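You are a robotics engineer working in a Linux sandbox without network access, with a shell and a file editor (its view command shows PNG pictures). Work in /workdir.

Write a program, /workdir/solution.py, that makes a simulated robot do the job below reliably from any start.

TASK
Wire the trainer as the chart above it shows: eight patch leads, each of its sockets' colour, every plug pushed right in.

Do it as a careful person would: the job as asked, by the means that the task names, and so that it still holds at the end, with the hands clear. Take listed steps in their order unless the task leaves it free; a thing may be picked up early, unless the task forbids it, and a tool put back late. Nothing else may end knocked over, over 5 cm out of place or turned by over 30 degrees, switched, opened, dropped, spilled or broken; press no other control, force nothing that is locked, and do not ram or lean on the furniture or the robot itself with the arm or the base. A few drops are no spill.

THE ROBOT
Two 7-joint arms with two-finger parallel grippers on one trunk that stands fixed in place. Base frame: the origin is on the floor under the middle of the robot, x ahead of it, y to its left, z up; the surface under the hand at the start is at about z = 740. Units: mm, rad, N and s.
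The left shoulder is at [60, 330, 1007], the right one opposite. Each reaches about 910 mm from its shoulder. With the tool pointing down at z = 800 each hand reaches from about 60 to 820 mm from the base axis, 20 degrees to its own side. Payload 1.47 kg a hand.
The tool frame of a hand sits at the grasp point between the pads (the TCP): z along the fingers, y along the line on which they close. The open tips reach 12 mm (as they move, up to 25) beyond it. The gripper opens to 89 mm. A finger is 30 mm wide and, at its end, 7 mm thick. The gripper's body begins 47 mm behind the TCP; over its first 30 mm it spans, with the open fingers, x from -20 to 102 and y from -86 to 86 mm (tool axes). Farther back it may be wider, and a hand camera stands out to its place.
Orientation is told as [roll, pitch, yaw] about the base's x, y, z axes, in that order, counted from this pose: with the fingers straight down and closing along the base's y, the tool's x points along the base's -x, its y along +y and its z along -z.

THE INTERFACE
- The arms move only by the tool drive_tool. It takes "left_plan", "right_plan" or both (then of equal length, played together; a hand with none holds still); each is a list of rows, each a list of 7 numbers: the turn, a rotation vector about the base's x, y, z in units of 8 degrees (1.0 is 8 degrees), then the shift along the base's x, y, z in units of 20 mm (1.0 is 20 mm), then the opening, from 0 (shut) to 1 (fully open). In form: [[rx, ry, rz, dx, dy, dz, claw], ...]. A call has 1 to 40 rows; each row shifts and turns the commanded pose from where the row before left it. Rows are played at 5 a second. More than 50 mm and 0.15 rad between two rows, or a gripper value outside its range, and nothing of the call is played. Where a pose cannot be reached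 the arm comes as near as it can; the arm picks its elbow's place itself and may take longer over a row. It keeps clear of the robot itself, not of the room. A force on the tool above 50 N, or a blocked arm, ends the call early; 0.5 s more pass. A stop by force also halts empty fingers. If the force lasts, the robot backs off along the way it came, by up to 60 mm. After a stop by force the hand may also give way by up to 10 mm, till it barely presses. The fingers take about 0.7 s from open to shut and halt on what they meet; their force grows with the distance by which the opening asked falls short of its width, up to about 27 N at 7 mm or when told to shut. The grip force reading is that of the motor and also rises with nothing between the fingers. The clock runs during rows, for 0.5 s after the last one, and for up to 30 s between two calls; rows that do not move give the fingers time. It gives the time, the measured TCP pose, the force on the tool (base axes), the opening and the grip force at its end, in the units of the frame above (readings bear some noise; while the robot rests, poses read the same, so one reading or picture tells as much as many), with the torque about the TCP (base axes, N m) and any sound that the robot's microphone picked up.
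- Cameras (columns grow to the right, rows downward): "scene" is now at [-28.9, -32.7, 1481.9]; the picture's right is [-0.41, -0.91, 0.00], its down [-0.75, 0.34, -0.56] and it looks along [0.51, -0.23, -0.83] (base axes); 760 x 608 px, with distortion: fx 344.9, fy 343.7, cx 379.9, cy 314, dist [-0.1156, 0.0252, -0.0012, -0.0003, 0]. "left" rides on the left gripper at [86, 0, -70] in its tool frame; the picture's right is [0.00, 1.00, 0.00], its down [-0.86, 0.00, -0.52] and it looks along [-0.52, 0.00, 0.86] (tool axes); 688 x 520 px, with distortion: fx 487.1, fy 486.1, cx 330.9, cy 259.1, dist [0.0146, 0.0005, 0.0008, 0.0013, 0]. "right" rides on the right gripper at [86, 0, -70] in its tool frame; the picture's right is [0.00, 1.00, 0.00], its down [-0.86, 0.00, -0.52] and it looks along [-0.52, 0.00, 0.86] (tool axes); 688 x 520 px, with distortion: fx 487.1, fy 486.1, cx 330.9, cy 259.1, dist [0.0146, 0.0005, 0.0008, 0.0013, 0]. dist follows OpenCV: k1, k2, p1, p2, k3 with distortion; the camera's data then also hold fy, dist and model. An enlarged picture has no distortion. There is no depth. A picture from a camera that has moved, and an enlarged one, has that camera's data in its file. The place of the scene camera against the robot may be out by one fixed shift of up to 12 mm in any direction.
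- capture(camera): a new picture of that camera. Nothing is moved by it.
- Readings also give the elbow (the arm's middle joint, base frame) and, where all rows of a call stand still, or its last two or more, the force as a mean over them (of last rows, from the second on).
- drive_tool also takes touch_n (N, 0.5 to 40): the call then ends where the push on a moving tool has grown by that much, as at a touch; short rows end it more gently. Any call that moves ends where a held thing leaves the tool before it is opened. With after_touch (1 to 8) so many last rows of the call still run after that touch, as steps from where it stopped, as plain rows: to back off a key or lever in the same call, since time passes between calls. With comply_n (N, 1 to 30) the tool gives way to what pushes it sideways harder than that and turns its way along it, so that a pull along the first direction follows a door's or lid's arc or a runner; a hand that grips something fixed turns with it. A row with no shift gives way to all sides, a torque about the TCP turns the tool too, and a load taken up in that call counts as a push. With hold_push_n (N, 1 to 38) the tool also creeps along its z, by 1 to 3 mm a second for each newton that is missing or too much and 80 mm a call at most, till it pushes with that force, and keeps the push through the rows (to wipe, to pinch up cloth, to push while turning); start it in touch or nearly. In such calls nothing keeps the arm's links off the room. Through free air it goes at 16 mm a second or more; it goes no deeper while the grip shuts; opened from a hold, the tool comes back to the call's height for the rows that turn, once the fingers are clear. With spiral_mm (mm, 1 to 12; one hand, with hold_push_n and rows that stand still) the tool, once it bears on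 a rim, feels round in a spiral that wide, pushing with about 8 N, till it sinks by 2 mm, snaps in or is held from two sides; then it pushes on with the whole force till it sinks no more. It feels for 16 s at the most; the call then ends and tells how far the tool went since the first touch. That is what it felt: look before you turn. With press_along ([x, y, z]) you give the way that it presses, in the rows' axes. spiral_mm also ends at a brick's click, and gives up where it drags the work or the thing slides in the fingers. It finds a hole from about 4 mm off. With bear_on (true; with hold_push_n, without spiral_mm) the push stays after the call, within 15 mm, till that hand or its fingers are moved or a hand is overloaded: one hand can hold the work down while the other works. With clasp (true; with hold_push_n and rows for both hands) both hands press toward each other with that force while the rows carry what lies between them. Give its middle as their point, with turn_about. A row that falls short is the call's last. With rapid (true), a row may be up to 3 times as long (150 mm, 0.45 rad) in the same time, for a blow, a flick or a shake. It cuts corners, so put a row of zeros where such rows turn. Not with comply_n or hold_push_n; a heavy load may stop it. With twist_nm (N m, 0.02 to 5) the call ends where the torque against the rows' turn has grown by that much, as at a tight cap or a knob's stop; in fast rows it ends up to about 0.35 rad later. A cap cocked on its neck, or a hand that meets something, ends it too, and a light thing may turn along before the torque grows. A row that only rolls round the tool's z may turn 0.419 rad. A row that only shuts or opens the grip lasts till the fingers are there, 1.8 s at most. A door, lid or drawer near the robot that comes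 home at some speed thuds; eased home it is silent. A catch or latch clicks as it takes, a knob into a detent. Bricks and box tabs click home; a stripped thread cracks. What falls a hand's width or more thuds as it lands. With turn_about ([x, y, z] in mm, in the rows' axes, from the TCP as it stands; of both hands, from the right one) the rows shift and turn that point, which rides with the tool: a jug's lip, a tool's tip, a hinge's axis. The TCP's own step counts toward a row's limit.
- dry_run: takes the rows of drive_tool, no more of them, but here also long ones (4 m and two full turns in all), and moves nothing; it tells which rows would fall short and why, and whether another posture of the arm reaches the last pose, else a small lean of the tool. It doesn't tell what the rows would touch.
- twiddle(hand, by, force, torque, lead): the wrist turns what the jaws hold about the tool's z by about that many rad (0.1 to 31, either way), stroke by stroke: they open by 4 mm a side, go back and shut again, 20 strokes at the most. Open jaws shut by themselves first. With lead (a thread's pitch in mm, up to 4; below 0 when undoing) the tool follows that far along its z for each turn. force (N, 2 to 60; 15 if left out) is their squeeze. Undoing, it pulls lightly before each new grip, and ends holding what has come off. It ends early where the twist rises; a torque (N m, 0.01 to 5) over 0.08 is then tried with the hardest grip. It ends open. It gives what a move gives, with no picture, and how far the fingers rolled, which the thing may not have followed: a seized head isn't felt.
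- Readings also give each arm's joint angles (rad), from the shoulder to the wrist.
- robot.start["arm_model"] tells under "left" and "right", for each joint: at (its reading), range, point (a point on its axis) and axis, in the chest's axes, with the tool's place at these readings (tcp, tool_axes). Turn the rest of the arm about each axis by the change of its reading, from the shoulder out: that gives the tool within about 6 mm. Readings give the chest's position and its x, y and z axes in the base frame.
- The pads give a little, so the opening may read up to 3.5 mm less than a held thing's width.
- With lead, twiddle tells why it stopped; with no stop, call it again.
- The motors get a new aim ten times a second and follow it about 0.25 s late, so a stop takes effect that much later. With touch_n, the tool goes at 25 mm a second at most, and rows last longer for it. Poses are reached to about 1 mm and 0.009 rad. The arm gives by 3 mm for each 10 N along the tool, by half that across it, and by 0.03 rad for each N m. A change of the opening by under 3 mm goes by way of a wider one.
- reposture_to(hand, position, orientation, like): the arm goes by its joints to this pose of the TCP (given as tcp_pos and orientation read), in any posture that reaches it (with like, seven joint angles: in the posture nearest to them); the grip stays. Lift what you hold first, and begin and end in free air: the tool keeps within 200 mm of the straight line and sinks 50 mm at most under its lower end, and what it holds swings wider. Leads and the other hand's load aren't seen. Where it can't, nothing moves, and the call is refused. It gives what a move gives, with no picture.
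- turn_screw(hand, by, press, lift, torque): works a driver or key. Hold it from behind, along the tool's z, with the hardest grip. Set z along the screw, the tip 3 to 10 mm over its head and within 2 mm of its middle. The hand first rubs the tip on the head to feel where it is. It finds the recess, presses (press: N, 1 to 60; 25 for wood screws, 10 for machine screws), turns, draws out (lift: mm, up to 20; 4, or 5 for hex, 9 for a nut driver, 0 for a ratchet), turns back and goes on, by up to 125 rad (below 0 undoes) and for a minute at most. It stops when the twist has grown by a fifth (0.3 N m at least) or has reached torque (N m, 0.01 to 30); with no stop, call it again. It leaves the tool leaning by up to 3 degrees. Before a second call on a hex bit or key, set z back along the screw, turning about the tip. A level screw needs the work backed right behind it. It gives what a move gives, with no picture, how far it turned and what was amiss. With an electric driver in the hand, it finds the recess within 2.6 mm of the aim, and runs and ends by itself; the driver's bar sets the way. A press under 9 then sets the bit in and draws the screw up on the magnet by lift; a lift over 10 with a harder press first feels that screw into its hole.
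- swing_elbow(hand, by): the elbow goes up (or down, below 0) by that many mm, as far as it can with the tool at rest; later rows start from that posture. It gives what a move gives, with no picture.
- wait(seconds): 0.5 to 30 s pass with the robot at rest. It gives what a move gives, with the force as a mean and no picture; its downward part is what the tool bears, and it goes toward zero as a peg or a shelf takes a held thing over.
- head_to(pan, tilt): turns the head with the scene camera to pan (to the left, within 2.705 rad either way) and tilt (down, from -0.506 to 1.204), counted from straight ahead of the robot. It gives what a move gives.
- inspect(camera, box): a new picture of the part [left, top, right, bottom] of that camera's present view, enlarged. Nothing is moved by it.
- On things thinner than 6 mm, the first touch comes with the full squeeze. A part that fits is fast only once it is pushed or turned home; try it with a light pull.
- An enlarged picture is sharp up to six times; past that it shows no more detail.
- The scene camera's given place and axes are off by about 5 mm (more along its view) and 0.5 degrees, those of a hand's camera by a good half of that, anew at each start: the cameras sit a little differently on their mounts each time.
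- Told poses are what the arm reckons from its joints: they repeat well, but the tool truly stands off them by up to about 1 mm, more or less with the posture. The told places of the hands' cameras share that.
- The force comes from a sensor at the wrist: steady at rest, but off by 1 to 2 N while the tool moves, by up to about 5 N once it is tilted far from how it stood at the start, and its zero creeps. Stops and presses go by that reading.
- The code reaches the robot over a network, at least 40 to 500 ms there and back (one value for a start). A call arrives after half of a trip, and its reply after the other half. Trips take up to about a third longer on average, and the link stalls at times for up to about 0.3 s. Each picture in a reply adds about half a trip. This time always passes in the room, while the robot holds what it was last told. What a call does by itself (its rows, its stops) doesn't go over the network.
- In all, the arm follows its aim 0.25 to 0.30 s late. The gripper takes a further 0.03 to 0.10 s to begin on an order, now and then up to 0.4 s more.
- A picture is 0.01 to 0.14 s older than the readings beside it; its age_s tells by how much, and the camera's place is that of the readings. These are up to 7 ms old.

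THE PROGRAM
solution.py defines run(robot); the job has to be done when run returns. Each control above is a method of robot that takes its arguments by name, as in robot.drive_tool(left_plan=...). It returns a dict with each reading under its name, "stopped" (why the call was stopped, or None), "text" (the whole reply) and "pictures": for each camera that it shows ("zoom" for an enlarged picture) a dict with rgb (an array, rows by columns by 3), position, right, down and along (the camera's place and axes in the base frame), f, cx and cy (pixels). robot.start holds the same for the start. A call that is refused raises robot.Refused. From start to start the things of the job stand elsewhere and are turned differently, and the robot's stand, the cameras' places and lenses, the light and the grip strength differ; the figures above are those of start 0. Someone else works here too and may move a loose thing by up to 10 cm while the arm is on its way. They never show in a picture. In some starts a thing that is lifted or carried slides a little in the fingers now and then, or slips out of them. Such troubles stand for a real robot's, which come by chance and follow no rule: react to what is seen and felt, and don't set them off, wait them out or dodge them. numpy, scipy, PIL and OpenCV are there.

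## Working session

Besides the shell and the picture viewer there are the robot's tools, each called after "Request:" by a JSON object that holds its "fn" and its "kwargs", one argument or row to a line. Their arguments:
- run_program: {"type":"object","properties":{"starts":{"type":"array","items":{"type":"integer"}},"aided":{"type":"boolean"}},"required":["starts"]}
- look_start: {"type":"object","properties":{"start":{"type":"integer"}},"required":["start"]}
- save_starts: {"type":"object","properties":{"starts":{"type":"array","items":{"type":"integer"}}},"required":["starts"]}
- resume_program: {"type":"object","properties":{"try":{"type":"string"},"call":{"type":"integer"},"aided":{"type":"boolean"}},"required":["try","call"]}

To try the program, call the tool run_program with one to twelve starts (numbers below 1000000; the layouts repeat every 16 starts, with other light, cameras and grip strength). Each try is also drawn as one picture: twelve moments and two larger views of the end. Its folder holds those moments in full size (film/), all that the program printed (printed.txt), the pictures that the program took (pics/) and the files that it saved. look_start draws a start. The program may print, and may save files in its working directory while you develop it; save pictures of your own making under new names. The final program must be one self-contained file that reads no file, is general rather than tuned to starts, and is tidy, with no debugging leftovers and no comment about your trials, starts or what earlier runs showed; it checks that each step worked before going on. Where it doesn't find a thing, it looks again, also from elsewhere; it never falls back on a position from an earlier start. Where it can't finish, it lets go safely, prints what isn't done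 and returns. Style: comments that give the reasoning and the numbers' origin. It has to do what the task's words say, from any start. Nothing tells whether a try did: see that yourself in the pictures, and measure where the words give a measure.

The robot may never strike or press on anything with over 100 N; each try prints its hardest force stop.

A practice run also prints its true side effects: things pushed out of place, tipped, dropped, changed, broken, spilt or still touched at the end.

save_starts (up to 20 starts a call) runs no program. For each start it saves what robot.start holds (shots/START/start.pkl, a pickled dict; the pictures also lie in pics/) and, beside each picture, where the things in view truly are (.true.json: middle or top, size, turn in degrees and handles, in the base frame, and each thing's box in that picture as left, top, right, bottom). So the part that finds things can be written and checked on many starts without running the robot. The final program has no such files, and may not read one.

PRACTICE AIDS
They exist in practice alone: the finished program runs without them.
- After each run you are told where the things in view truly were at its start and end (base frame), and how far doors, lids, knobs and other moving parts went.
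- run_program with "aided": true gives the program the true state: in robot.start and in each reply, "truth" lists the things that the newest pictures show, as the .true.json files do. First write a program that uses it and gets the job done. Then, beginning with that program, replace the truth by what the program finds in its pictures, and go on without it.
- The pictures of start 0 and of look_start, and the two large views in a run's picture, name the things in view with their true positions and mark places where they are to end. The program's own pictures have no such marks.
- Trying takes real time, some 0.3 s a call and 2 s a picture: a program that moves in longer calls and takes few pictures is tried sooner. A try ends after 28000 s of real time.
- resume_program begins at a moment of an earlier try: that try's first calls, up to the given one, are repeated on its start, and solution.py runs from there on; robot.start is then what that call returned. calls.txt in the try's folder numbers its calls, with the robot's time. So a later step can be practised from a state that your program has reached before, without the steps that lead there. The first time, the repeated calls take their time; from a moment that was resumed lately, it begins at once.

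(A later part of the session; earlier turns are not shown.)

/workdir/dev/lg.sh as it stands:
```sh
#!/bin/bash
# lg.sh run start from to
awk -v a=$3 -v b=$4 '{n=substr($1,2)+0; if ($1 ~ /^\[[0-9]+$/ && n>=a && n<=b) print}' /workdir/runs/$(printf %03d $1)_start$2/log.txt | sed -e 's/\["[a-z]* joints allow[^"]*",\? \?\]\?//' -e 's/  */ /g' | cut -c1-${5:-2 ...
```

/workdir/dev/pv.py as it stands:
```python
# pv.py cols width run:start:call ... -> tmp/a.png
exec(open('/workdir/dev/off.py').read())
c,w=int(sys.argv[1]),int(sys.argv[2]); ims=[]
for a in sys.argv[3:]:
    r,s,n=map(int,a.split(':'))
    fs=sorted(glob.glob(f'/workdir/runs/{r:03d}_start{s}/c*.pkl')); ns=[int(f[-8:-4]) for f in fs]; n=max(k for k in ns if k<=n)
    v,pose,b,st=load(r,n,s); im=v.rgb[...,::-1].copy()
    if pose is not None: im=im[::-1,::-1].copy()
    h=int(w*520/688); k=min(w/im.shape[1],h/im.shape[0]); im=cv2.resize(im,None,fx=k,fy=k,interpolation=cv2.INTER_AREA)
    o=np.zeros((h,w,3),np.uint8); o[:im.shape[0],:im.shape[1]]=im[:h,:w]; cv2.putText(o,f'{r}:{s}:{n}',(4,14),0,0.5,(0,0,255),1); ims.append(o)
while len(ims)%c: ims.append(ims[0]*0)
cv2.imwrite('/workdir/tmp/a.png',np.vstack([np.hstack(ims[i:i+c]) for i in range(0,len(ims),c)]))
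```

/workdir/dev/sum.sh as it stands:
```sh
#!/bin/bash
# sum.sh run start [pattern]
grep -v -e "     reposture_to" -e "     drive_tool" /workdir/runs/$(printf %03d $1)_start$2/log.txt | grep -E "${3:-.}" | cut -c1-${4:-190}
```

View /workdir/tmp/a.png

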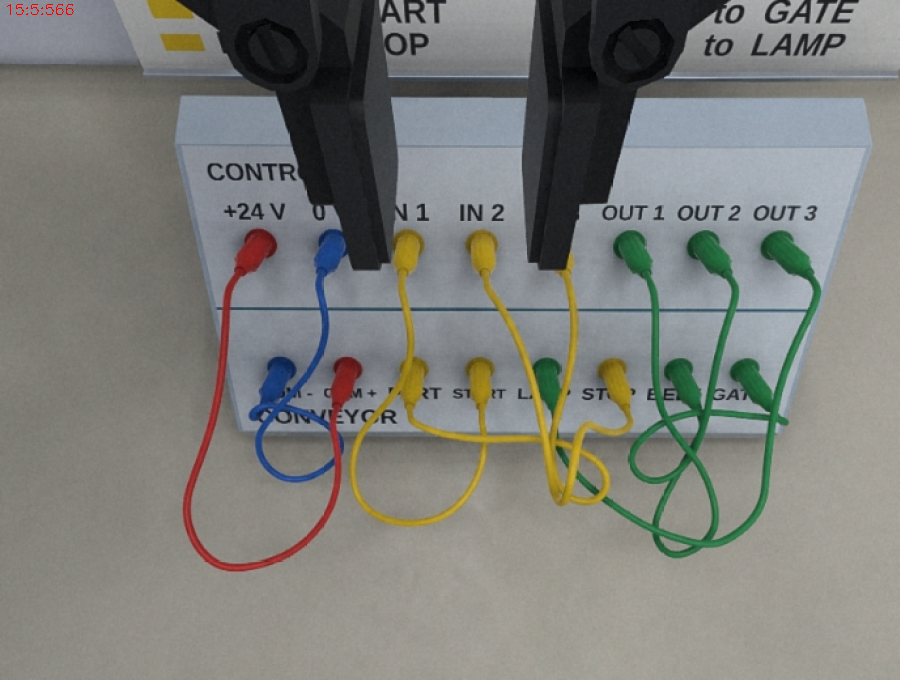

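```bash
cd /workdir && cat > dev/s2.sh <<'E'
#!/bin/bash
# compact summary: s2.sh run start
grep -E "===|SETBACK|\] lay |move plug|force on the tool (went|rose|was|is)|blocked|pop|thud" /workdir/runs/$(printf %03d $1)_start$2/log.txt | grep -v TOUCH | sed -E -e 's/^\[([0-9]+) [0-9]+s [0-9]+r\]/\1/' -e 's/=== lead ([0-9]+) ([0-9]+) None/==B\2/' -e 's/=== lead ([0-9]+) ([0-9]+) ([0-9]+)/==T\1(\3)/' -e 's/([0-9])\.[0-9]+/\1/g' -e 's/  */ /g' -e 's/SETBACK/!!/' -e 's/ heading.*//' | cut -c1-${3:-130} | awk '{ if ($2 ~ /^==/) printf "\n%s", $0; else printf " | %s", $0 } END {print ""}'
E
chmod +x dev/s2.sh; dev/s2.sh 15 2; dev/s2.sh 15 7
```

```text
13 ==B12 | 16 lay [-188 -270 6 ] 3 [-180 -221 6 ] [-0 -0 0. ]
50 ==B13 | 52 lay [-120 -134 6 ] 5 [-160 -263 6 ] [-0 -0 0. ]
99 ==B14 | 101 lay [ -64 -233 6 ] 6 [-210. -277. 6] [-0. -1. 0.] | 111 !! the right hand fell short of its pose | 112 !! the right hand fell short of its pose
114 ==B14 | 120 move plug green [-166 -109 6 ] to [-100. -250. 6] [0 0 0. ] {'slant': 90, 'twist': 0} 0 | 133 !! a lead had to be moved first
134 ==B14 | 138 lay [-102 -257 6 ] 5 [-210. -277. 6] [-0. -1. 0.] | 150 !! the right hand fell short of its pose | 151 !! the right hand fell short of its pose | 152 drive_tool right 1s 2r [246. 289 973] F [-0 0. 0. ] w 17 q [ 0 1 1 1 -1 1 -2] ["right joints allow a turn about the tool's z o
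153 ==B14 | 155 move plug green [-175 -92 6 ] to [-100. -250. 6] [0 0 0. ] {'slant': 105, 'twist': 0} 3 | 168 !! a lead had to be moved first
169 ==B14 | 171 lay [ -95 -253 6 ] 4 [-190. -277. 6] [-0. -1. 0.] | 181 !! the right hand fell short of its pose | 182 !! the right hand fell short of its pose | 183 drive_tool right 1s 1r [291 327 956] F [ 0 0 -0] w 16 q [ 0 0 1 1 -1 1 -1] ["right joints allow a turn about the tool's z of: 
184 ==B14 | 186 move plug green [-196 -271 6 ] to [-130. -340. 6] [0 0 0. ] {'slant': 90, 'twist': 0} 0 | 198 !! a lead had to be moved first
199 ==B14 | 201 lay [-112 -349 6 ] 4 [-190. -277. 6] [-0. -1. 0.] | 211 !! the right hand fell short of its pose | 212 !! the right hand fell short of its pose | 213 drive_tool right 1s 2r [291 329 955] F [0. 0 0] w 16 q [ 0 0 1 1 -1 1 -1] ["right joints allow a turn about the tool's z of: [
214 ==B14 | 216 move plug green [-213 -299 6 ] to [-130. -310. 6] [0 0 0. ] {'slant': 90, 'twist': 0} 0 | 228 !! a lead had to be moved first
229 ==B14 | 231 lay [-122 -336 6 ] 11 [-170. -277. 6] [-0. -1. 0.]
258 ==T5(14)
284 ==B15 | 287 move plug green [ 86 -239 6 ] to [ -70. -250. 6] [-0 0 0. ] {'slant': 75, 'twist': 0} 1 | 299 !! a lead had to be moved first
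300 ==B15 | 302 lay [ -74 -249 6 ] 2 [-190. -349. 6] [-0. -1. 0.]
332 ==T6(15)
360 ==T7(12) | 363 move plug green [-156 -169 6 ] to [-180 89 6 ] [-0 0 0. ] {'slant': 90, 'twist': 0} 4 | 379 !! the free plug had to be moved first
380 ==T7(12) | 390 !! the fingers didn't close on the green plug alone
393 ==T7(12) | 434 !! the green plug slipped out of the fingers
438 ==T7(12) | 445 lay again 5 [-210. -163. 6] [-0. -1. 0.] | 453 drive_tool left 2s 4r [386 411 844] F [-0 0. 0] w 13 q [-1 0 0 1 -2 -1 -0] ["left joints allow a turn about the tool's z of: [ | 468 !! the free green plug couldn't be taken as it lay
469 ==T7(12) | 477 lay again 5 [-190. -193. 6] [-0. -1. 0.] | 482 !! the right hand was stopped: stopped in row 10 (right hand): the force on the tool changed by as much as was asked; the comm
485 ==T7(12) | 490 lay again 5 [-210. -163. 6] [-0. -1. 0.] | 500 drive_tool left 2s 4r [387 410 845] F [-0 0 -0] w 12 q [ 1 -1 -1 1 2 -1 0] ["left joints allow a turn about the tool's z of: [ | 515 !! the free green plug couldn't be taken as it lay
516 ==T7(12) | 525 lay again 5 [-190. -193. 6] [-0. -1. 0.] | 530 !! the right hand was stopped: stopped in row 11 (right hand): the force on the tool changed by as much as was asked; the comm
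533 ==T7(12) | 538 lay again 5 [-210. -163. 6] [-0. -1. 0.] | 547 drive_tool left 2s 6r [385 411 845] F [ 0. 0 -0] w 12 q [-1 0 0 1 -2 -1 -0] ["left joints allow a turn about the tool's z of:  | 562 !! the free green plug couldn't be taken as it lay
563 ==T7(12) | 570 lay again 5 [-190. -193. 6] [-0. -1. 0.] | 576 !! the right hand was stopped: stopped in row 11 (right hand): the force on the tool changed by as much as was asked; the comm
579 ==T7(12) | 584 lay again 5 [-210. -163. 6] [-0. -1. 0.] | 592 drive_tool left 2s 6r [386 410 845] F [-0 0 -0] w 12 q [-1 0 0 2 -2 -1 -0] ["left joints allow a turn about the tool's z of: [ | 607 !! the free green plug couldn't be taken as it lay
608 ==B11 | 617 lay [-180 159 6 ] 3 [-180 221 6 ] [-0 0 0. ]
640 ==B10 | 642 lay [-13 231 6 ] 3 [-210. -49. 6] [-0. -1. 0.]
663 ==T4(10) | 698 !! the yellow plug sits badly in the fingers
703 ==T4(10) | 705 move plug yellow [-158 -130 6 ] to [-210. -79. 6] [-0. -1. 0.] {'slant': 90, 'twist': 0} 2 | 706 reposture_to left 4s 6r [447 27 943. ] F [ 0 0 -0] w 25 q [ 1 0 -1 2 1 1 1] ['heard: thud'] | 718 !! the free plug had to be moved first
719 ==T4(10)
744 ==T3(13) | 747 lay again 5 [-210. -205. 6] [-0. -1. 0.] | 752 !! the right hand was stopped: stopped in row 11 (right hand): the force on the tool changed by as much as was asked; the comm
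755 ==T3(13) | 757 lay again 6 [-190. -235. 6] [-0. -1. 0.] | 762 !! the right hand was stopped: stopped in row 11 (right hand): the force on the tool changed by as much as was asked; the comm
765 ==T3(13) | 768 lay again 6 [-190. -235. 6] [-0. -1. 0.] | 773 !! the right hand was stopped: stopped in row 11 (right hand): the force on the tool changed by as much as was asked; the comm
776 ==T3(13) | 779 lay again 6 [-190. -265. 6] [-0. -1. 0.] | 784 !! the right hand was stopped: stopped in row 11 (right hand): the force on the tool changed by as much as was asked; the comm
787 ==T3(13) | 789 move plug yellow [-144 -98 6 ] to [-180 47 6 ] [-0 0 0. ] {'slant': 90, 'twist': 15} 4 | 803 !! the free plug had to be moved first
804 ==T3(13) | 817 !! the yellow plug sits badly in the fingers
822 ==T3(13)
843 ==B9 | 845 lay [-127 246 6 ] 2 [-180 305 6 ] [-0 0 0. ]
868 ==T2(11)
889 ==B8 | 891 lay [ 75 275 6 ] 1 [-170. 349. 6] [0. 1. 0.]
913 ==T1(8)
936 ==T0(9)
961 ==T4(10) | 967 lay again 3 [-190. 235. 6] [0. 1. 0.] | 971 !! the left hand was stopped: stopped in row 11 (left hand): the force on the tool changed by as much as was asked; the comman
974 ==T4(10) | 980 lay again 3 [-190. 235. 6] [0. 1. 0.] | 984 !! the left hand was stopped: stopped in row 11 (left hand): the force on the tool changed by as much as was asked; the comman
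987 ==T4(10) | 993 lay again 3 [-190. 235. 6] [0. 1. 0.] | 997 !! the left hand was stopped: stopped in row 11 (left hand): the force on the tool changed by as much as was asked; the comman
1000 ==T4(10) | 1006 lay again 3 [-190. 235. 6] [0. 1. 0.] | 1010 !! the left hand was stopped: stopped in row 11 (left hand): the force on the tool changed by as much as was asked; the comma
1013 ==T4(10) | 1019 lay again 3 [-190. 235. 6] [0. 1. 0.] | 1023 !! the left hand was stopped: stopped in row 11 (left hand): the force on the tool changed by as much as was asked; the comma
1026 ==T4(10) | 1032 lay again 3 [-190. 235. 6] [0. 1. 0.] | 1036 !! the left hand was stopped: stopped in row 11 (left hand): the force on the tool changed by as much as was asked; the comma
1039 ==T4(10) | 1045 lay again 3 [-190. 235. 6] [0. 1. 0.] | 1049 !! the left hand was stopped: stopped in row 11 (left hand): the force on the tool changed by as much as was asked; the comma
1052 ==T4(10) | 1058 lay again 3 [-190. 235. 6] [0. 1. 0.] | 1062 !! the left hand was stopped: stopped in row 11 (left hand): the force on the tool changed by as much as was asked; the comma

13 ==B12 | 16 lay [-131 -232 6 ] 5 [-220 -131 6 ] [-0 -0 0. ] | 25 drive_tool right 4s 10r [ 322 -64 1042] F [-0 0. -0] w 0 q [ 1 -0 -0 2 0 1 1] stopped in row 18 (right hand): the held thing le | 25 !! the right hand was stopped: stopped in row 18 (right hand): the held thing left the tool; the commanded pose is now the meas
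28 ==B12 | 30 lay [ -63 -204 6 ] 5 [-220 -131 6 ] [-0 -0 0. ]
66 ==B13 | 68 lay [-168 -122 6 ] 7 [-220 77 6 ] [-0 0 0. ] | 80 !! the right hand was stopped: stopped in row 9 (right hand): the held thing left the tool; the commanded pose is now the measu
82 ==B13 | 85 lay [-133 -139 6 ] 6 [-220 77 6 ] [-0 0 0. ]
117 ==B14 | 121 move plug green [ 130 -258 6 ] to [ -70. -310. 6] [-0 0 0. ] {'slant': 75, 'twist': -15} 1 | 134 !! a lead had to be moved first
135 ==B14 | 137 lay [ -75 -312 6 ] 5 [-210. -277. 6] [-0. -1. 0.]
166 ==T5(14) | 169 move plug green [-187 -282 6 ] to [-210. -277. 6] [-0. -1. 0.] {'slant': 90, 'twist': 0} 0 | 177 !! the fingers came down on something
180 ==T5(14) | 182 move plug green [-188 -281 6 ] to [-220 -275 6 ] [-0 -0 0. ] {'slant': 90, 'twist': 0} 0 | 190 !! the fingers came down on something
193 ==T5(14) | 195 move plug green [-188 -281 6 ] to [-220 -275 6 ] [-0 -0 0. ] {'slant': 90, 'twist': 0} 0 | 203 !! the fingers came down on something
206 ==T5(14) | 208 move plug green [-188 -281 6 ] to [-220 -275 6 ] [-0 -0 0. ] {'slant': 90, 'twist': 0} 0 | 216 !! the fingers came down on something
219 ==T5(14) | 221 lay again 8 [-220 -275 6 ] [-0 -0 0. ] | 228 drive_tool right 2s 4r [435. 34 845] F [-0 0 -0] w 12 q [-0 1 1 2 -2 0 -0] ["right joints allow a turn about the tool's z of:  | 244 !! the free green plug couldn't be taken as it lay
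245 ==T5(14) | 253 !! the fingers came down on something
256 ==T5(14)
297 ==B15 | 301 move plug green [-170 -279 6 ] to [-160. -370. 6] [-0 0 0. ] {'slant': 90, 'twist': 0} 0 | 310 !! the fingers came down on something
313 ==B15 | 315 move plug green [-176 -239 6 ] to [-190. -340. 6] [-0 0 0. ] {'slant': 90, 'twist': 0} 0 | 323 !! the fingers came down on something
326 ==B15 | 328 move plug green [-170 -280 6 ] to [-160. -370. 6] [-0 0 0. ] {'slant': 90, 'twist': 0} 0 | 338 !! the fingers came down on something
341 ==B15 | 344 move plug green [-176 -239 6 ] to [-190. -340. 6] [-0 0 0. ] {'slant': 90, 'twist': 0} 0 | 354 !! the fingers came down on something
357 ==B15 | 361 move plug green [-171 -280 6 ] to [-160. -370. 6] [-0 0 0. ] {'slant': 90, 'twist': 0} 0 | 369 !! the fingers came down on something
372 ==B15 | 374 move plug green [-175 -240 6 ] to [-190. -340. 6] [-0 0 0. ] {'slant': 90, 'twist': 0} 0 | 384 !! the fingers came down on something
387 ==B15 | 399 !! no green lead could be taken
400 ==B15 | 410 !! no green lead could be taken
411 ==B15 | 421 !! no green lead could be taken
422 ==B15 | 432 !! no green lead could be taken
433 ==T7(12)
456 ==B11 | 461 lay [-87 208 6 ] 2 [-210. -121. 6] [-0. -1. 0.]
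492 ==B10 | 494 lay [-18 207 6 ] 3 [-160 263 6 ] [-0 0 0. ] | 512 !! the yellow plug sits badly in the fingers
518 ==B10 | 520 lay [-162 76 6 ] 5 [-170. -139. 6] [-0. -1. 0.]
542 ==T4(10) | 544 move plug yellow [-187 -72 6 ] to [-170. 265. 6] [0. 1. 0.] {'slant': 90, 'twist': 0} 2 | 557 !! the free plug had to be moved first
558 ==T4(10)
580 ==T3(13) | 582 move plug yellow [-177 1 6 ] to [-210. -175. 6] [-0. -1. 0.] {'slant': 105, 'twist': 0} 1 | 594 !! the free plug had to be moved first
595 ==T3(13)
619 ==B9 | 621 lay [-194 121 6 ] 2 [-210. 247. 6] [0. 1. 0.]
649 ==T2(11)
672 ==B8 | 674 lay [108 239 6 ] 1 [-150. 349. 6] [0. 1. 0.] | 691 !! the blue plug sits badly in the fingers
696 ==B8 | 699 lay [-129 317 6 ] 3 [-150. 349. 6] [0. 1. 0.]
726 ==T1(8) | 729 move plug blue [-148 345 6 ] to [-170. 349. 6] [0. 1. 0.] {'slant': 90, 'twist': 0} 0 | 740 !! the free plug had to be moved first
741 ==T1(8) | 743 move plug blue [-158 341 6 ] to [-170. 349. 6] [0. 1. 0.] {'slant': 90, 'twist': 0} 0 | 754 !! the free plug had to be moved first
755 ==T1(8) | 757 move plug blue [-158 341 6 ] to [-170. 349. 6] [0. 1. 0.] {'slant': 90, 'twist': 0} 0 | 768 !! the free plug had to be moved first
769 ==T1(8) | 771 move plug blue [-159 341 6 ] to [-170. 349. 6] [0. 1. 0.] {'slant': 90, 'twist': 0} 0 | 782 !! the free plug had to be moved first
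783 ==T1(8) | 785 move plug blue [-157 341 6 ] to [-170. 349. 6] [0. 1. 0.] {'slant': 90, 'twist': 0} 0 | 796 !! the free plug had to be moved first
797 ==T1(8) | 799 move plug blue [-158 342 6 ] to [-170. 349. 6] [0. 1. 0.] {'slant': 90, 'twist': 0} 0 | 810 !! the free plug had to be moved first
811 ==T1(8) | 813 move plug blue [-159 342 6 ] to [-170. 349. 6] [0. 1. 0.] {'slant': 90, 'twist': 0} 3e-05 | 824 !! the free plug had to be moved first
825 ==T1(8) | 827 move plug blue [-159 342 6 ] to [-170. 349. 6] [0. 1. 0.] {'slant': 90, 'twist': 0} 0 | 838 !! the free plug had to be moved first
839 ==T1(8) | 841 move plug blue [-157 341 6 ] to [-170. 349. 6] [0. 1. 0.] {'slant': 90, 'twist': 0} 0 | 852 !! the free plug had to be moved first
853 ==T0(9)
877 ==T4(10) | 883 lay again 1 [-210. -79. 6] [-0. -1. 0.] | 888 !! the left hand was stopped: stopped in row 11 (left hand): the force on the tool changed by as much as was asked; the comman
891 ==T4(10) | 893 !! the left arm was stopped: stopped (left hand): the force on the tool passed its limit at 51 N (the readings are from after 
896 ==T4(10) | 902 lay again 2 [-210. -79. 6] [-0. -1. 0.] | 907 !! the left hand was stopped: stopped in row 11 (left hand): the force on the tool changed by as much as was asked; the comman
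910 ==T4(10) | 918 lay again 1 [-210. -79. 6] [-0. -1. 0.] | 924 !! the left hand was stopped: stopped in row 11 (left hand): the force on the tool changed by as much as was asked; the comman
927 ==T4(10) | 935 lay again 1 [-210. -79. 6] [-0. -1. 0.] | 941 !! the left hand was stopped: stopped in row 11 (left hand): the force on the tool changed by as much as was asked; the comman
944 ==T4(10) | 952 lay again 2 [-210. -79. 6] [-0. -1. 0.] | 957 !! the left hand was stopped: stopped in row 11 (left hand): the force on the tool changed by as much as was asked; the comman
960 ==T4(10) | 967 lay again 2 [-210. -79. 6] [-0. -1. 0.] | 973 !! the left hand was stopped: stopped in row 11 (left hand): the force on the tool changed by as much as was asked; the comman
976 ==T4(10) | 985 lay again 1 [-210. -79. 6] [-0. -1. 0.] | 991 !! the left hand was stopped: stopped in row 11 (left hand): the force on the tool changed by as much as was asked; the comman
```

```bash
cd /workdir && dev/lg.sh 15 7 166 180 230; python dev/pv.py 3 520 15:7:168 15:7:173 15:7:179 15:7:307 15:7:312 15:7:728
```

```text
[166 325s 495r] shot
[166 325s 495r] === lead 5 14 14
[167 325s 498r] reposture_to right 3.7s 2.8r [ 391.6 78.3 1146.4] F [ 0.4 0.9 -0.9] w 26.0 q [-0.95 0.9 1.77 2.19 1. 0.72 -0.02] 
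[168 329s 500r] reposture_to right 3.2s 1.9r [339.3 -61.1 991. ] F [ 0.5 0.2 -0.1] w 26.0 q [-0.79 0.88 1.83 1.99 -0.48 1.6 -1.88] 
[169 332s 502r] survey [-160. -220.] g(-187,-282) 0.82 c142 g(-180,-173) 0.79 c0 g(-186,-247) 0.56 c112 g(-171,-281) 0.79 c184
[169 332s 502r] free plug doubts [12, 14] [[195.0, 93.0, 1116.0, 1128.0], [40.0, 128.0, 152.0, 130.0]]
[169 332s 502r] free plug 12 [-180.86 -173.98 6.5 ] [-0.17 -0.98 0. ] expected [-181.59 -175. 6.5 ] [-0.2 -0.98 0. ]
[169 332s 502r] free plug 14 [-187.7 -282.49 6.5 ] [-0.11 -0.99 0. ] expected [-210. -277. 6.5] [-0. -1. 0.]
[169 332s 502r] way in 5 right 0.1 -33
[169 332s 502r] way in 5 left 0.1 33
[169 332s 502r] move plug green [-187.7 -282.49 6.5 ] to [-210. -277. 6.5] [-0. -1. 0.] {'slant': 90, 'twist': 0} 0.0
[170 332s 505r] reposture_to right 4.4s 4.2r [ 320.6 -104.4 862.7] F [0. 0.1 0. ] w 26.0 q [-1.04 1. 1.86 2.54 -1.02 1.26 0.04] 
[171 337s 508r] close look [-0.59 -4.41 0. ] 0.725 crowding 126
[172 337s 509r] drive_tool right 2.1s 2.1r [ 334. -106.2 872.6] F [ 0. -0.2 0.1] w 26.0 q [-1.04 1. 1.87 2.5 -1. 1.29 0. ] 
[173 339s 511r] close look [-0.16 -0.16 0. ] 0.7125 crowding 173
[174 339s 512r] drive_tool right 2.2s 1.6r [ 306.5 -102.6 872.5] F [-0.1 -0.3 0.2] w 26.0 q [-1.06 1.01 1.92 2.57 -0.98 1.28 0.06] 
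[175 341s 514r] close look [-0.46 0.02 0. ] 0.7375 crowding 165
[176 341s 516r] drive_tool right 2.7s 2.2r [ 320. -104.5 794.2] F [ 0. -0.1 0.2] w 26.0 q [-0.95 0.98 1.61 2.59 -1.2 1.1 0.1 ] 
[177 344s 519r] drive_tool right 1.9s 3.1r [ 320.6 -103.9 777.3] F [0.1 0.2 1. ] w 26.0 q [-0.91 0.98 1.54 2.58 -1.25 1.06 0.12] stopped in row 4 (right hand): TOUCH 
[177 346s 519r] touch [ 0.58 0.52 11.22]
[177 346s 519r] SETBACK the fingers came down on something
[178 346s 522r] drive_tool right 2.0s 3.1r [ 320.3 -104.3 842.3] F [0.1 0.1 0.2] w 26.0 q [-1.03 0.98 1.79 2.57 -1.06 1.2 0.04] 
[179 348s 524r] drive_tool right 1.7s 1.5r [ 320.5 -104.1 892.3] F [ 0.1 -0.2 0.2] w 26.0 q [-1.07 0.99 1.95 2.51 -0.94 1.31 0.01] 
[180 349s 525r] shot
[180 349s 525r] === lead 5 14 14
```

View /workdir/tmp/a.png

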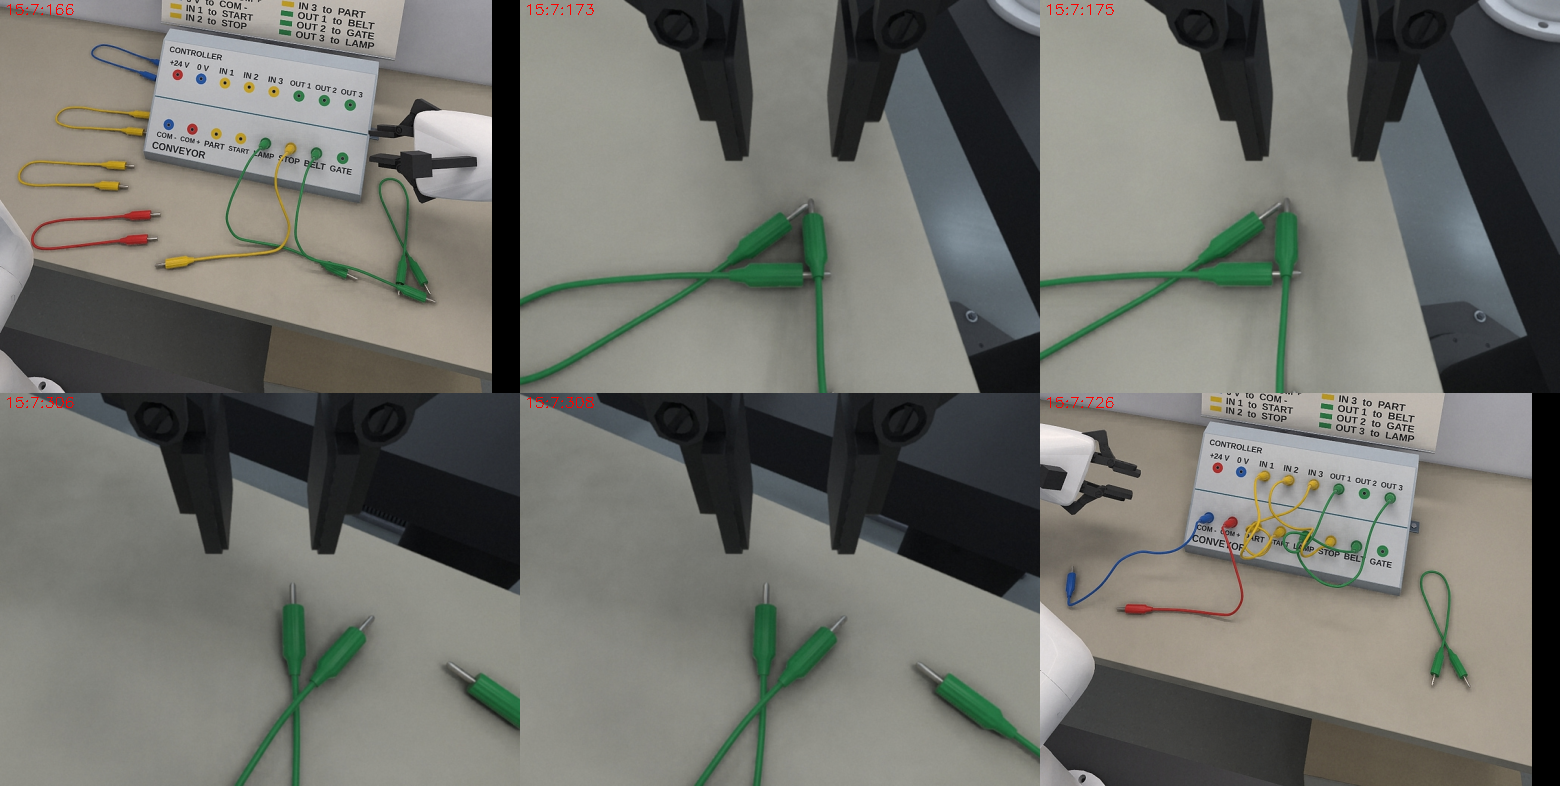

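```bash
cd /workdir && dev/sum.sh 15 7 "^\[(72[6-9]|73[0-9]|74[0-4]) " 200; dev/lg.sh 15 2 101 114 260; python dev/pv.py 3 520 15:7:729 15:7:731 15:7:736 15:7:741 15:7:745 15:7:750
```

```text
[726 1382s 2032r] shot
[726 1382s 2032r] === lead 1 8 8
[729 1389s 2040r] survey [-120.  282.] r(-181,229) 0.86 c0 b(-148,345) 0.89 c0
[729 1389s 2040r] free plug doubts [8] [[15.0]]
[729 1389s 2040r] free plug 8 [-148.28  345.12    6.5 ] [0.88 0.47 0.  ] expected [-150.   349.     6.5] [0. 1. 0.]
[729 1389s 2040r] way in 1 left 0.1 33
[729 1389s 2040r] way in 1 right 1.3 -40
[729 1389s 2040r] move plug blue [-148.28  345.12    6.5 ] to [-170.   349.     6.5] [0. 1. 0.] {'slant': 90, 'twist': 0} 0.0
[731 1392s 2044r] close look [-2.96  0.05  0.  ] 0.7875 crowding 0
[734 1398s 2048r] touch [ 0.34  0.13 -1.08]
[740 1408s 2067r] SETBACK the free plug had to be moved first
[741 1408s 2069r] shot
[741 1408s 2069r] === lead 1 8 8
[743 1412s 2073r] survey [-133.  282.] r(-182,228) 0.88 c0 b(-158,341) 0.89 c0
[743 1412s 2073r] free plug doubts [8] [[25.0]]
[743 1412s 2073r] free plug 8 [-158.32  341.61    6.5 ] [0.72 0.7  0.  ] expected [-170.   349.     6.5] [0. 1. 0.]
[743 1412s 2073r] way in 1 left 0.1 33
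[743 1412s 2073r] way in 1 right 1.3 -40
[743 1412s 2073r] move plug blue [-158.32  341.61    6.5 ] to [-170.   349.     6.5] [0. 1. 0.] {'slant': 90, 'twist': 0} 0.009779958646400735
[101 190s 310r] survey [ -40 -290] y(-162,-240) 0.95 c0 g(-36,-230) 0.93 c0 g(-64,-233) 0.95 c0 g(-171,-182) 0.93 c96 g(88,-239) 0.85 c0
[101 190s 312r] lay [ -64.23 -233.46 6.5 ] 6.2 [-210. -277. 6.5] [-0. -1. 0.] heading [0. 1. 0.]
[102 190s 316r] reposture_to right 7.6s 6.2r [399.6 105.9 855.2] F [-0.5 -0.1 0. ] w 26.0 q [ 0.88 0.27 -0.05 2.15 0.88 0.53 1.55] 
[103 197s 319r] close look [ 0.59 -0.18 0. ] 0.675 crowding 0
[104 197s 320r] drive_tool right 3.1s 2.6r [395.5 145.2 797. ] F [-0.3 -0.2 -0.1] w 26.0 q [ 0.92 0.47 -0.02 2.04 1. 0.44 1.47] 
[105 200s 321r] drive_tool right 1.6s 1.1r [395.5 145.8 777.8] F [-0.3 -0.1 0.5] w 26.0 q [0.9 0.52 0.01 2.02 1.05 0.41 1.42] 
[106 202s 323r] drive_tool right 1.8s 1.1r [395.3 146. 768.9] F [-0.4 -0.6 0.8] w 26.0 q [0.9 0.54 0.02 2.02 1.07 0.4 1.4 ] stopped in row 5 (right hand): TOUCH 
[106 204s 323r] touch [ 0.13 0.86 -0.83]
[108 204s 325r] drive_tool right 1.8s 1.3r [395.4 146. 769.1] F [-0.1 0. 0.8] w 12.0 q [0.9 0.54 0.02 2.02 1.07 0.4 1.4 ] 
[109 205s 332r] drive_tool right 5.0s 6.8r [ 414.7 215.3 1086.7] F [-0.7 -0.4 -0.2] w 12.0 q [ 1.01 0.31 -0.16 1.46 0.49 1.05 2.14] 
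[110 210s 340r] drive_tool right 4.2s 7.9r [ 244.3 84. 1086.9] F [-0.6 -0.3 0.2] w 12.0 q [ 1.15 -0.43 -0.08 2.3 0.29 0.83 2.49] 
[111 215s 345r] drive_tool right 3.3s 5.5r [246. 289. 973.9] F [-0.5 -0.4 -0.2] w 12.0 q [ 1.26 0.28 -0.02 1.85 0.33 0.53 2.58] ['right hand out of reach, approached as far as the arm can: row 13 (row 13: the arm would meet the other arm; short by 10.0 mm and 
[111 218s 345r] SETBACK the right hand fell short of its pose
[112 218s 347r] drive_tool right 1.1s 1.4r [245.8 288.8 974.3] F [-0.4 -0.2 -0.3] w 12.0 q [ 1.26 0.28 -0.01 1.85 0.33 0.53 2.58] ['right hand out of reach, approached as far as the arm can: row 1 (row 1: the arm would meet the other arm; short by 20.0 mm and 
[112 219s 347r] SETBACK the right hand fell short of its pose
[113 219s 348r] drive_tool right 1.3s 1.8r [245.8 288.8 974.4] F [-0.7 -0.1 0.1] w 17.2 q [ 1.26 0.28 -0.01 1.85 0.33 0.53 2.58] 
[114 220s 350r] shot
[114 220s 350r] === lead 5 14 None
[114 220s 350r] way in 14 right 0.0 -80
[114 220s 350r] way in 14 left 2.7 33
[114 220s 350r] way in 5 right 0.4 -40
[114 220s 350r] way in 5 left 0.1 33
```

View /workdir/tmp/a.png

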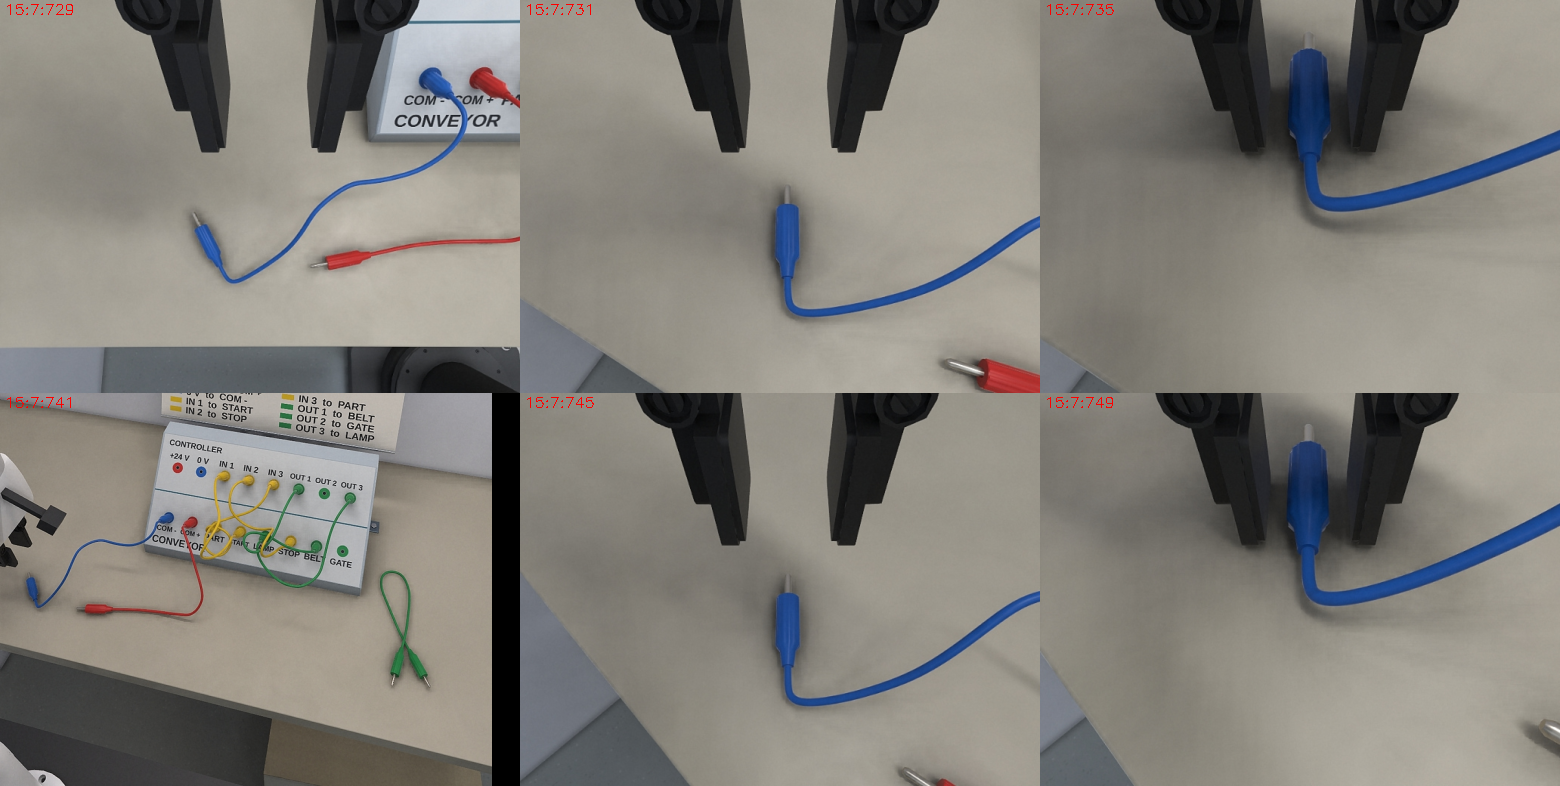

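```bash
cd /workdir && sed -i 's/|blocked|pop|thud"/|blocked"/' dev/s2.sh && for s in 1 3; do dev/s2.sh 15 $s 95 | cut -c1-330 | awk '{k=$2 substr($0,length($0)-40); if (k!=p) print; p=k}'; done; for s in 0 1 2 3 5 7 12 14; do stat -c '%y' runs/015_start$s/$(ls runs/015_start$s | grep pkl | head -1) | cut -c12-19;  tail -1 runs/015_start$s/log.txt | cut -c1-30; done
```

```text
12 ==B12 | 15 lay [-130 -200 6 ] 0 [-210. -163. 6] [ 0. -1. 0.]
45 ==B13 | 47 lay [ -46 -262 6 ] 4 [-210. 79. 6] [-0. 1. 0.]
75 ==B14 | 77 lay [-172 -285 6 ] 1 [-170. -307. 6] [ 0. -1. 0.]
100 ==T5(14)
122 ==B15 | 124 lay [ 93 -252 6 ] 2 [-170. -349. 6] [ 0. -1. 0.] | 141 !! the green plug sits badly in the fingers
147 ==B15 | 149 lay [-178 -313 6 ] 1 [-190. -319. 6] [ 0. -1. 0.]
173 ==T6(15)
197 ==T7(12)
219 ==B11 | 222 lay [-45 203 6 ] 10 [-150. 163. 6] [-0. 1. 0.]
249 ==B10 | 251 lay [-212 226 6 ] 10 [-190. 265. 6] [-0. 1. 0.]
274 ==T4(10) | 283 !! another lead lies against the yellow plug
293 ==T4(10) | 295 move plug yellow [-187 254 6 ] to [-160 263 6 ] [-0 0 0. ] {'slant': 90, 'twist': 0} 0 | 312 !! the free plug had to be moved first
313 ==T4(10) | 316 move plug yellow [-155 260 6 ] to [-200 233 6 ] [-0 0 0. ] {'slant': 90, 'twist': 0} 0 | 332 !! the free plug had to be moved first
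333 ==T4(10) | 335 move plug yellow [-207 230 6 ] to [-180 263 6 ] [-0 0 0. ] {'slant': 90, 'twist': 0} 0 | 350 !! the free plug had to be moved first
351 ==T4(10) | 354 move plug yellow [-176 262 6 ] to [-210. 205. 6] [-0. 1. 0.] {'slant': 90, 'twist': 0} 0 | 370 !! the free plug had to be moved first
371 ==T4(10) | 397 !! the yellow plug didn't snap into socket 4
402 ==T4(10) | 425 !! the yellow plug sits badly in the fingers
430 ==T4(10) | 455 !! the yellow plug didn't snap into socket 4
460 ==T4(10) | 462 move plug yellow [-195 219 6 ] to [-180 263 6 ] [-0 0 0. ] {'slant': 90, 'twist': 0} 0 | 478 !! the free plug had to be moved first
479 ==T3(13) | 497 !! the yellow plug sits badly in the fingers
502 ==T3(13) | 506 move plug yellow [-213 -102 6 ] to [-210. -205. 6] [ 0. -1. 0.] {'slant': 90, 'twist': 0} 2 | 519 !! the free plug had to be moved first
520 ==T3(13) | 530 !! the fingers came down on something
533 ==T3(13) | 552 !! the yellow plug sits badly in the fingers
557 ==T3(13) | 563 move plug yellow [-148 -15 6 ] to [-210. 79. 6] [-0. 1. 0.] {'slant': 90, 'twist': 0} 0 | 575 !! the free plug had to be moved first
576 ==T3(13)
609 ==B9 | 613 lay [-210 147 6 ] 9 [-210. 247. 6] [-0. 1. 0.]
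639 ==T2(11) | 641 move plug yellow [-105 204 6 ] to [-210. -121. 6] [ 0. -1. 0.] {'slant': 90, 'twist': 0} 1 | 652 !! the free plug had to be moved first
653 ==T2(11)
677 ==B8 | 679 move plug blue [ 71 264 6 ] to [-70. 250. 6] [-0 -0 0. ] {'slant': 90, 'twist': 0} 0 | 690 !! a lead had to be moved first
691 ==B8 | 693 lay [-71 248 6 ] 2 [-190. 319. 6] [-0. 1. 0.]
715 ==T1(8)
738 ==T0(9) | 744 lay again 0 [-190. 277. 6] [-0. 1. 0.] | 755 !! the left arm was stopped: stopped (left hand): the force on the tool passed its limit at | 756 !! the left hand was stopped: stopped in row 4 (left hand): the force on the tool passed it
761 ==B9 | 763 move plug red [-172 -81 6 ] to [-160. 160. 6] [ 0 -0 0. ] {'slant': 90, 'twist': 0} 0 | 777 !! a lead had to be moved first
778 ==B9 | 782 lay [-176 154 6 ] 1 [-190. 277. 6] [-0. 1. 0.]
807 ==T0(9) | 814 lay again 1 [-190. 277. 6] [-0. 1. 0.] | 838 !! the free red plug couldn't be taken as it lay
1068 ==T2(11) | 1075 lay again 7 [-210. 223. 6] [-0. 1. 0.] | 1079 !! the left hand was stopped: stopped in row 11 (left hand): the force on the tool changed
1108 ==T2(11)
12 ==B12 | 15 lay [ -53 -218 6 ] 2 [-210. -163. 6] [-0. -1. 0.]
44 ==B13 | 46 lay [-128 -144 6 ] 7 [-210. 49. 6] [0. 1. 0.]
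77 ==B14 | 81 lay [-187 -284 6 ] 1 [-180 -305 6 ] [-0 -0 0. ]
105 ==T5(14)
127 ==B15 | 131 move plug green [ 59 -222 6 ] to [ -70. -250. 6] [-0 0 0. ] {'slant': 75, 'twist': -15} 2 | 143 !! a lead had to be moved first
144 ==B15 | 146 lay [ -73 -249 6 ] 3 [-190. -319. 6] [-0. -1. 0.]
173 ==T6(15)
201 ==T7(12)
225 ==B11 | 228 lay [-50 202 6 ] 7 [-210. 163. 6] [0. 1. 0.] | 243 !! the yellow plug sits badly in the fingers
248 ==B11 | 257 lay [-201 -120 6 ] 6 [-210. -151. 6] [-0. -1. 0.]
287 ==B10 | 295 move plug yellow [-146 26 6 ] to [-190. 340. 6] [-0 -0 0. ] {'slant': 90, 'twist': 0} 0 | 305 !! the left hand was stopped: stopped in row 20 (left hand): the force on the tool passed i
307 ==B10 | 309 move plug red [-148 126 6 ] to [-190. 340. 6] [-0 -0 0. ] {'slant': 90, 'twist': 0} 0 | 321 !! a lead had to be moved first
322 ==B10 | 325 lay [-125 220 6 ] 6 [-150. 175. 6] [0. 1. 0.]
347 ==T4(10) | 349 move plug yellow [-152 158 6 ] to [-170. 265. 6] [0. 1. 0.] {'slant': 105, 'twist': 0} 0 | 360 !! the free plug had to be moved first
361 ==T4(10)
384 ==T3(13) | 390 lay again 6 [-210. -265. 6] [-0. -1. 0.] | 395 !! the right hand was stopped: stopped in row 11 (right hand): the force on the tool change
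515 ==B9 | 518 lay [-201 94 6 ] 0 [-210. 247. 6] [0. 1. 0.] | 523 !! the fingers came down on something
526 ==B9 | 528 lay [-206 94 6 ] 0 [-210. 247. 6] [0. 1. 0.]
577 ==T2(11) | 579 move plug yellow [-168 -168 6 ] to [-190. 193. 6] [0. 1. 0.] {'slant': 90, 'twist': 0} 0 | 590 !! the free plug had to be moved first
591 ==T2(11)
614 ==B8 | 616 move plug blue [ 42 277 6 ] to [-70. 280. 6] [-0 -0 0. ] {'slant': 90, 'twist': 0} 0 | 628 !! a lead had to be moved first
629 ==B8 | 631 lay [-75 278 6 ] 2 [-190. 319. 6] [0. 1. 0.]
655 ==T1(8)
678 ==T0(9) | 684 lay again 1 [-190. 277. 6] [0. 1. 0.] | 693 !! the left arm was stopped: stopped (left hand): the force on the tool passed its limit at
700 ==B9 | 715 !! no red lead could be taken
716 ==B9 | 731 !! no red lead could be taken
732 ==B9 | 746 !! no red lead could be taken
747 ==B9 | 761 !! no red lead could be taken
762 ==B9 | 777 !! no red lead could be taken
778 ==B9 | 793 !! no red lead could be taken
794 ==B9 | 808 !! no red lead could be taken
809 ==B9 | 824 !! no red lead could be taken
825 ==T1(1) | 831 move plug blue [-184 24 6 ] to [-180 215 6 ] [-0 0 0. ] {'slant': 105, 'twist': 0} 0 | 843 !! the free plug had to be moved first
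844 ==T1(1)
870 ==T4(10) | 876 lay again 2 [-210. 205. 6] [0. 1. 0.] | 881 !! the left hand was stopped: stopped in row 11 (left hand): the force on the tool changed 
911 ==T4(10) | 917 lay again 2 [-210. 205. 6] [0. 1. 0.] | 923 !! the left hand was stopped: stopped in row 7 (left hand): the held thing left the tool; t
927 ==B10 | 985 !! no yellow lead could be taken
986 ==B10 | 1043 !! no yellow lead could be taken
1044 ==B10 | 1084 move plug yellow [-70 7 6 ] to [-130. 100. 6] [ 0 -0 0. ] {'slant': 60, 'twist': 0} 2 | 1093 !! the yellow plug isn't where it was
13:45:23
[727 1361s 1914r] shot
13:45:46
[1144 1968s 3432r] shot
13:45:24
[1069 2053s 3351r] shot
13:45:48
[1100 1785s 3307r] shot
13:45:25
[729 1238s 2035r] shot
13:45:48
[1001 1875s 2713r] shot
13:45:25
[749 1306s 2026r] shot
13:45:48
[1042 1803s 2892r] shot
```

```bash
cd /workdir && python dev/pv.py 4 470 15:1:45 15:1:75 15:1:100 15:1:219 15:1:249 15:1:274 15:1:371 15:1:479 15:1:609 15:1:639 15:1:715 15:1:738
```

```text
(no output)
```

View /workdir/tmp/a.png

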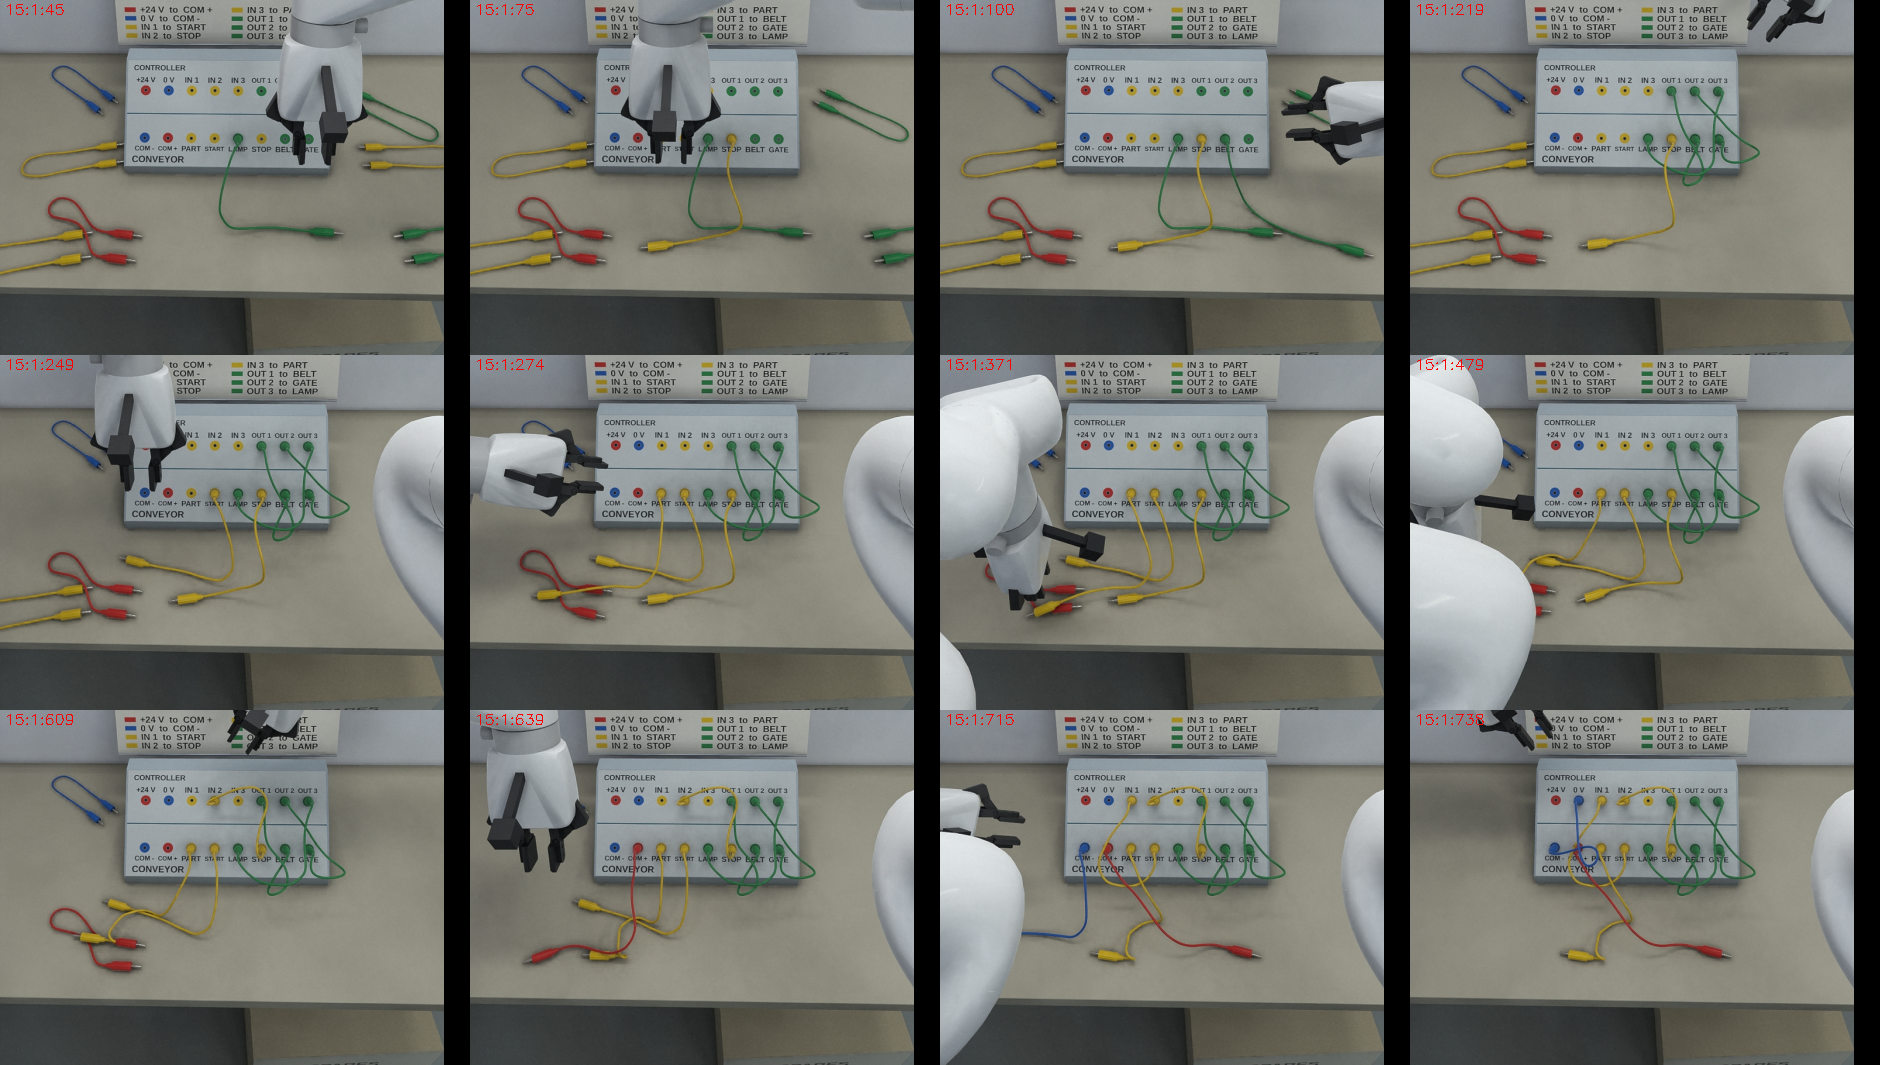

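```bash
cd /workdir && ls -d runs/014_* runs/013_* | tr '\n' ' '; for r in 13 14; do for d in runs/0${r}_start*; do s=${d##*start}; echo "-- $r $s: $(grep -E 'SETBACK' $d/log.txt | grep -E "snap|didn't go|stopped" | sed -E 's/^\[([0-9]+) [0-9]+s [0-9]+r\] SETBACK the/\1/' | cut -c1-48 | head -5 | tr '\n' '|')"; done; done
```

```text
runs/013_start4 runs/013_start5 runs/013_start9 runs/014_start12 runs/014_start13 runs/014_start14 runs/014_start4 -- 13 4: 
-- 13 5: 
-- 13 9: 
-- 14 12: 
-- 14 13: 
-- 14 14: 124 right arm was stopped: stopped (right hand):|214 right arm was stopped: stopped (right hand):|
-- 14 4: 
```

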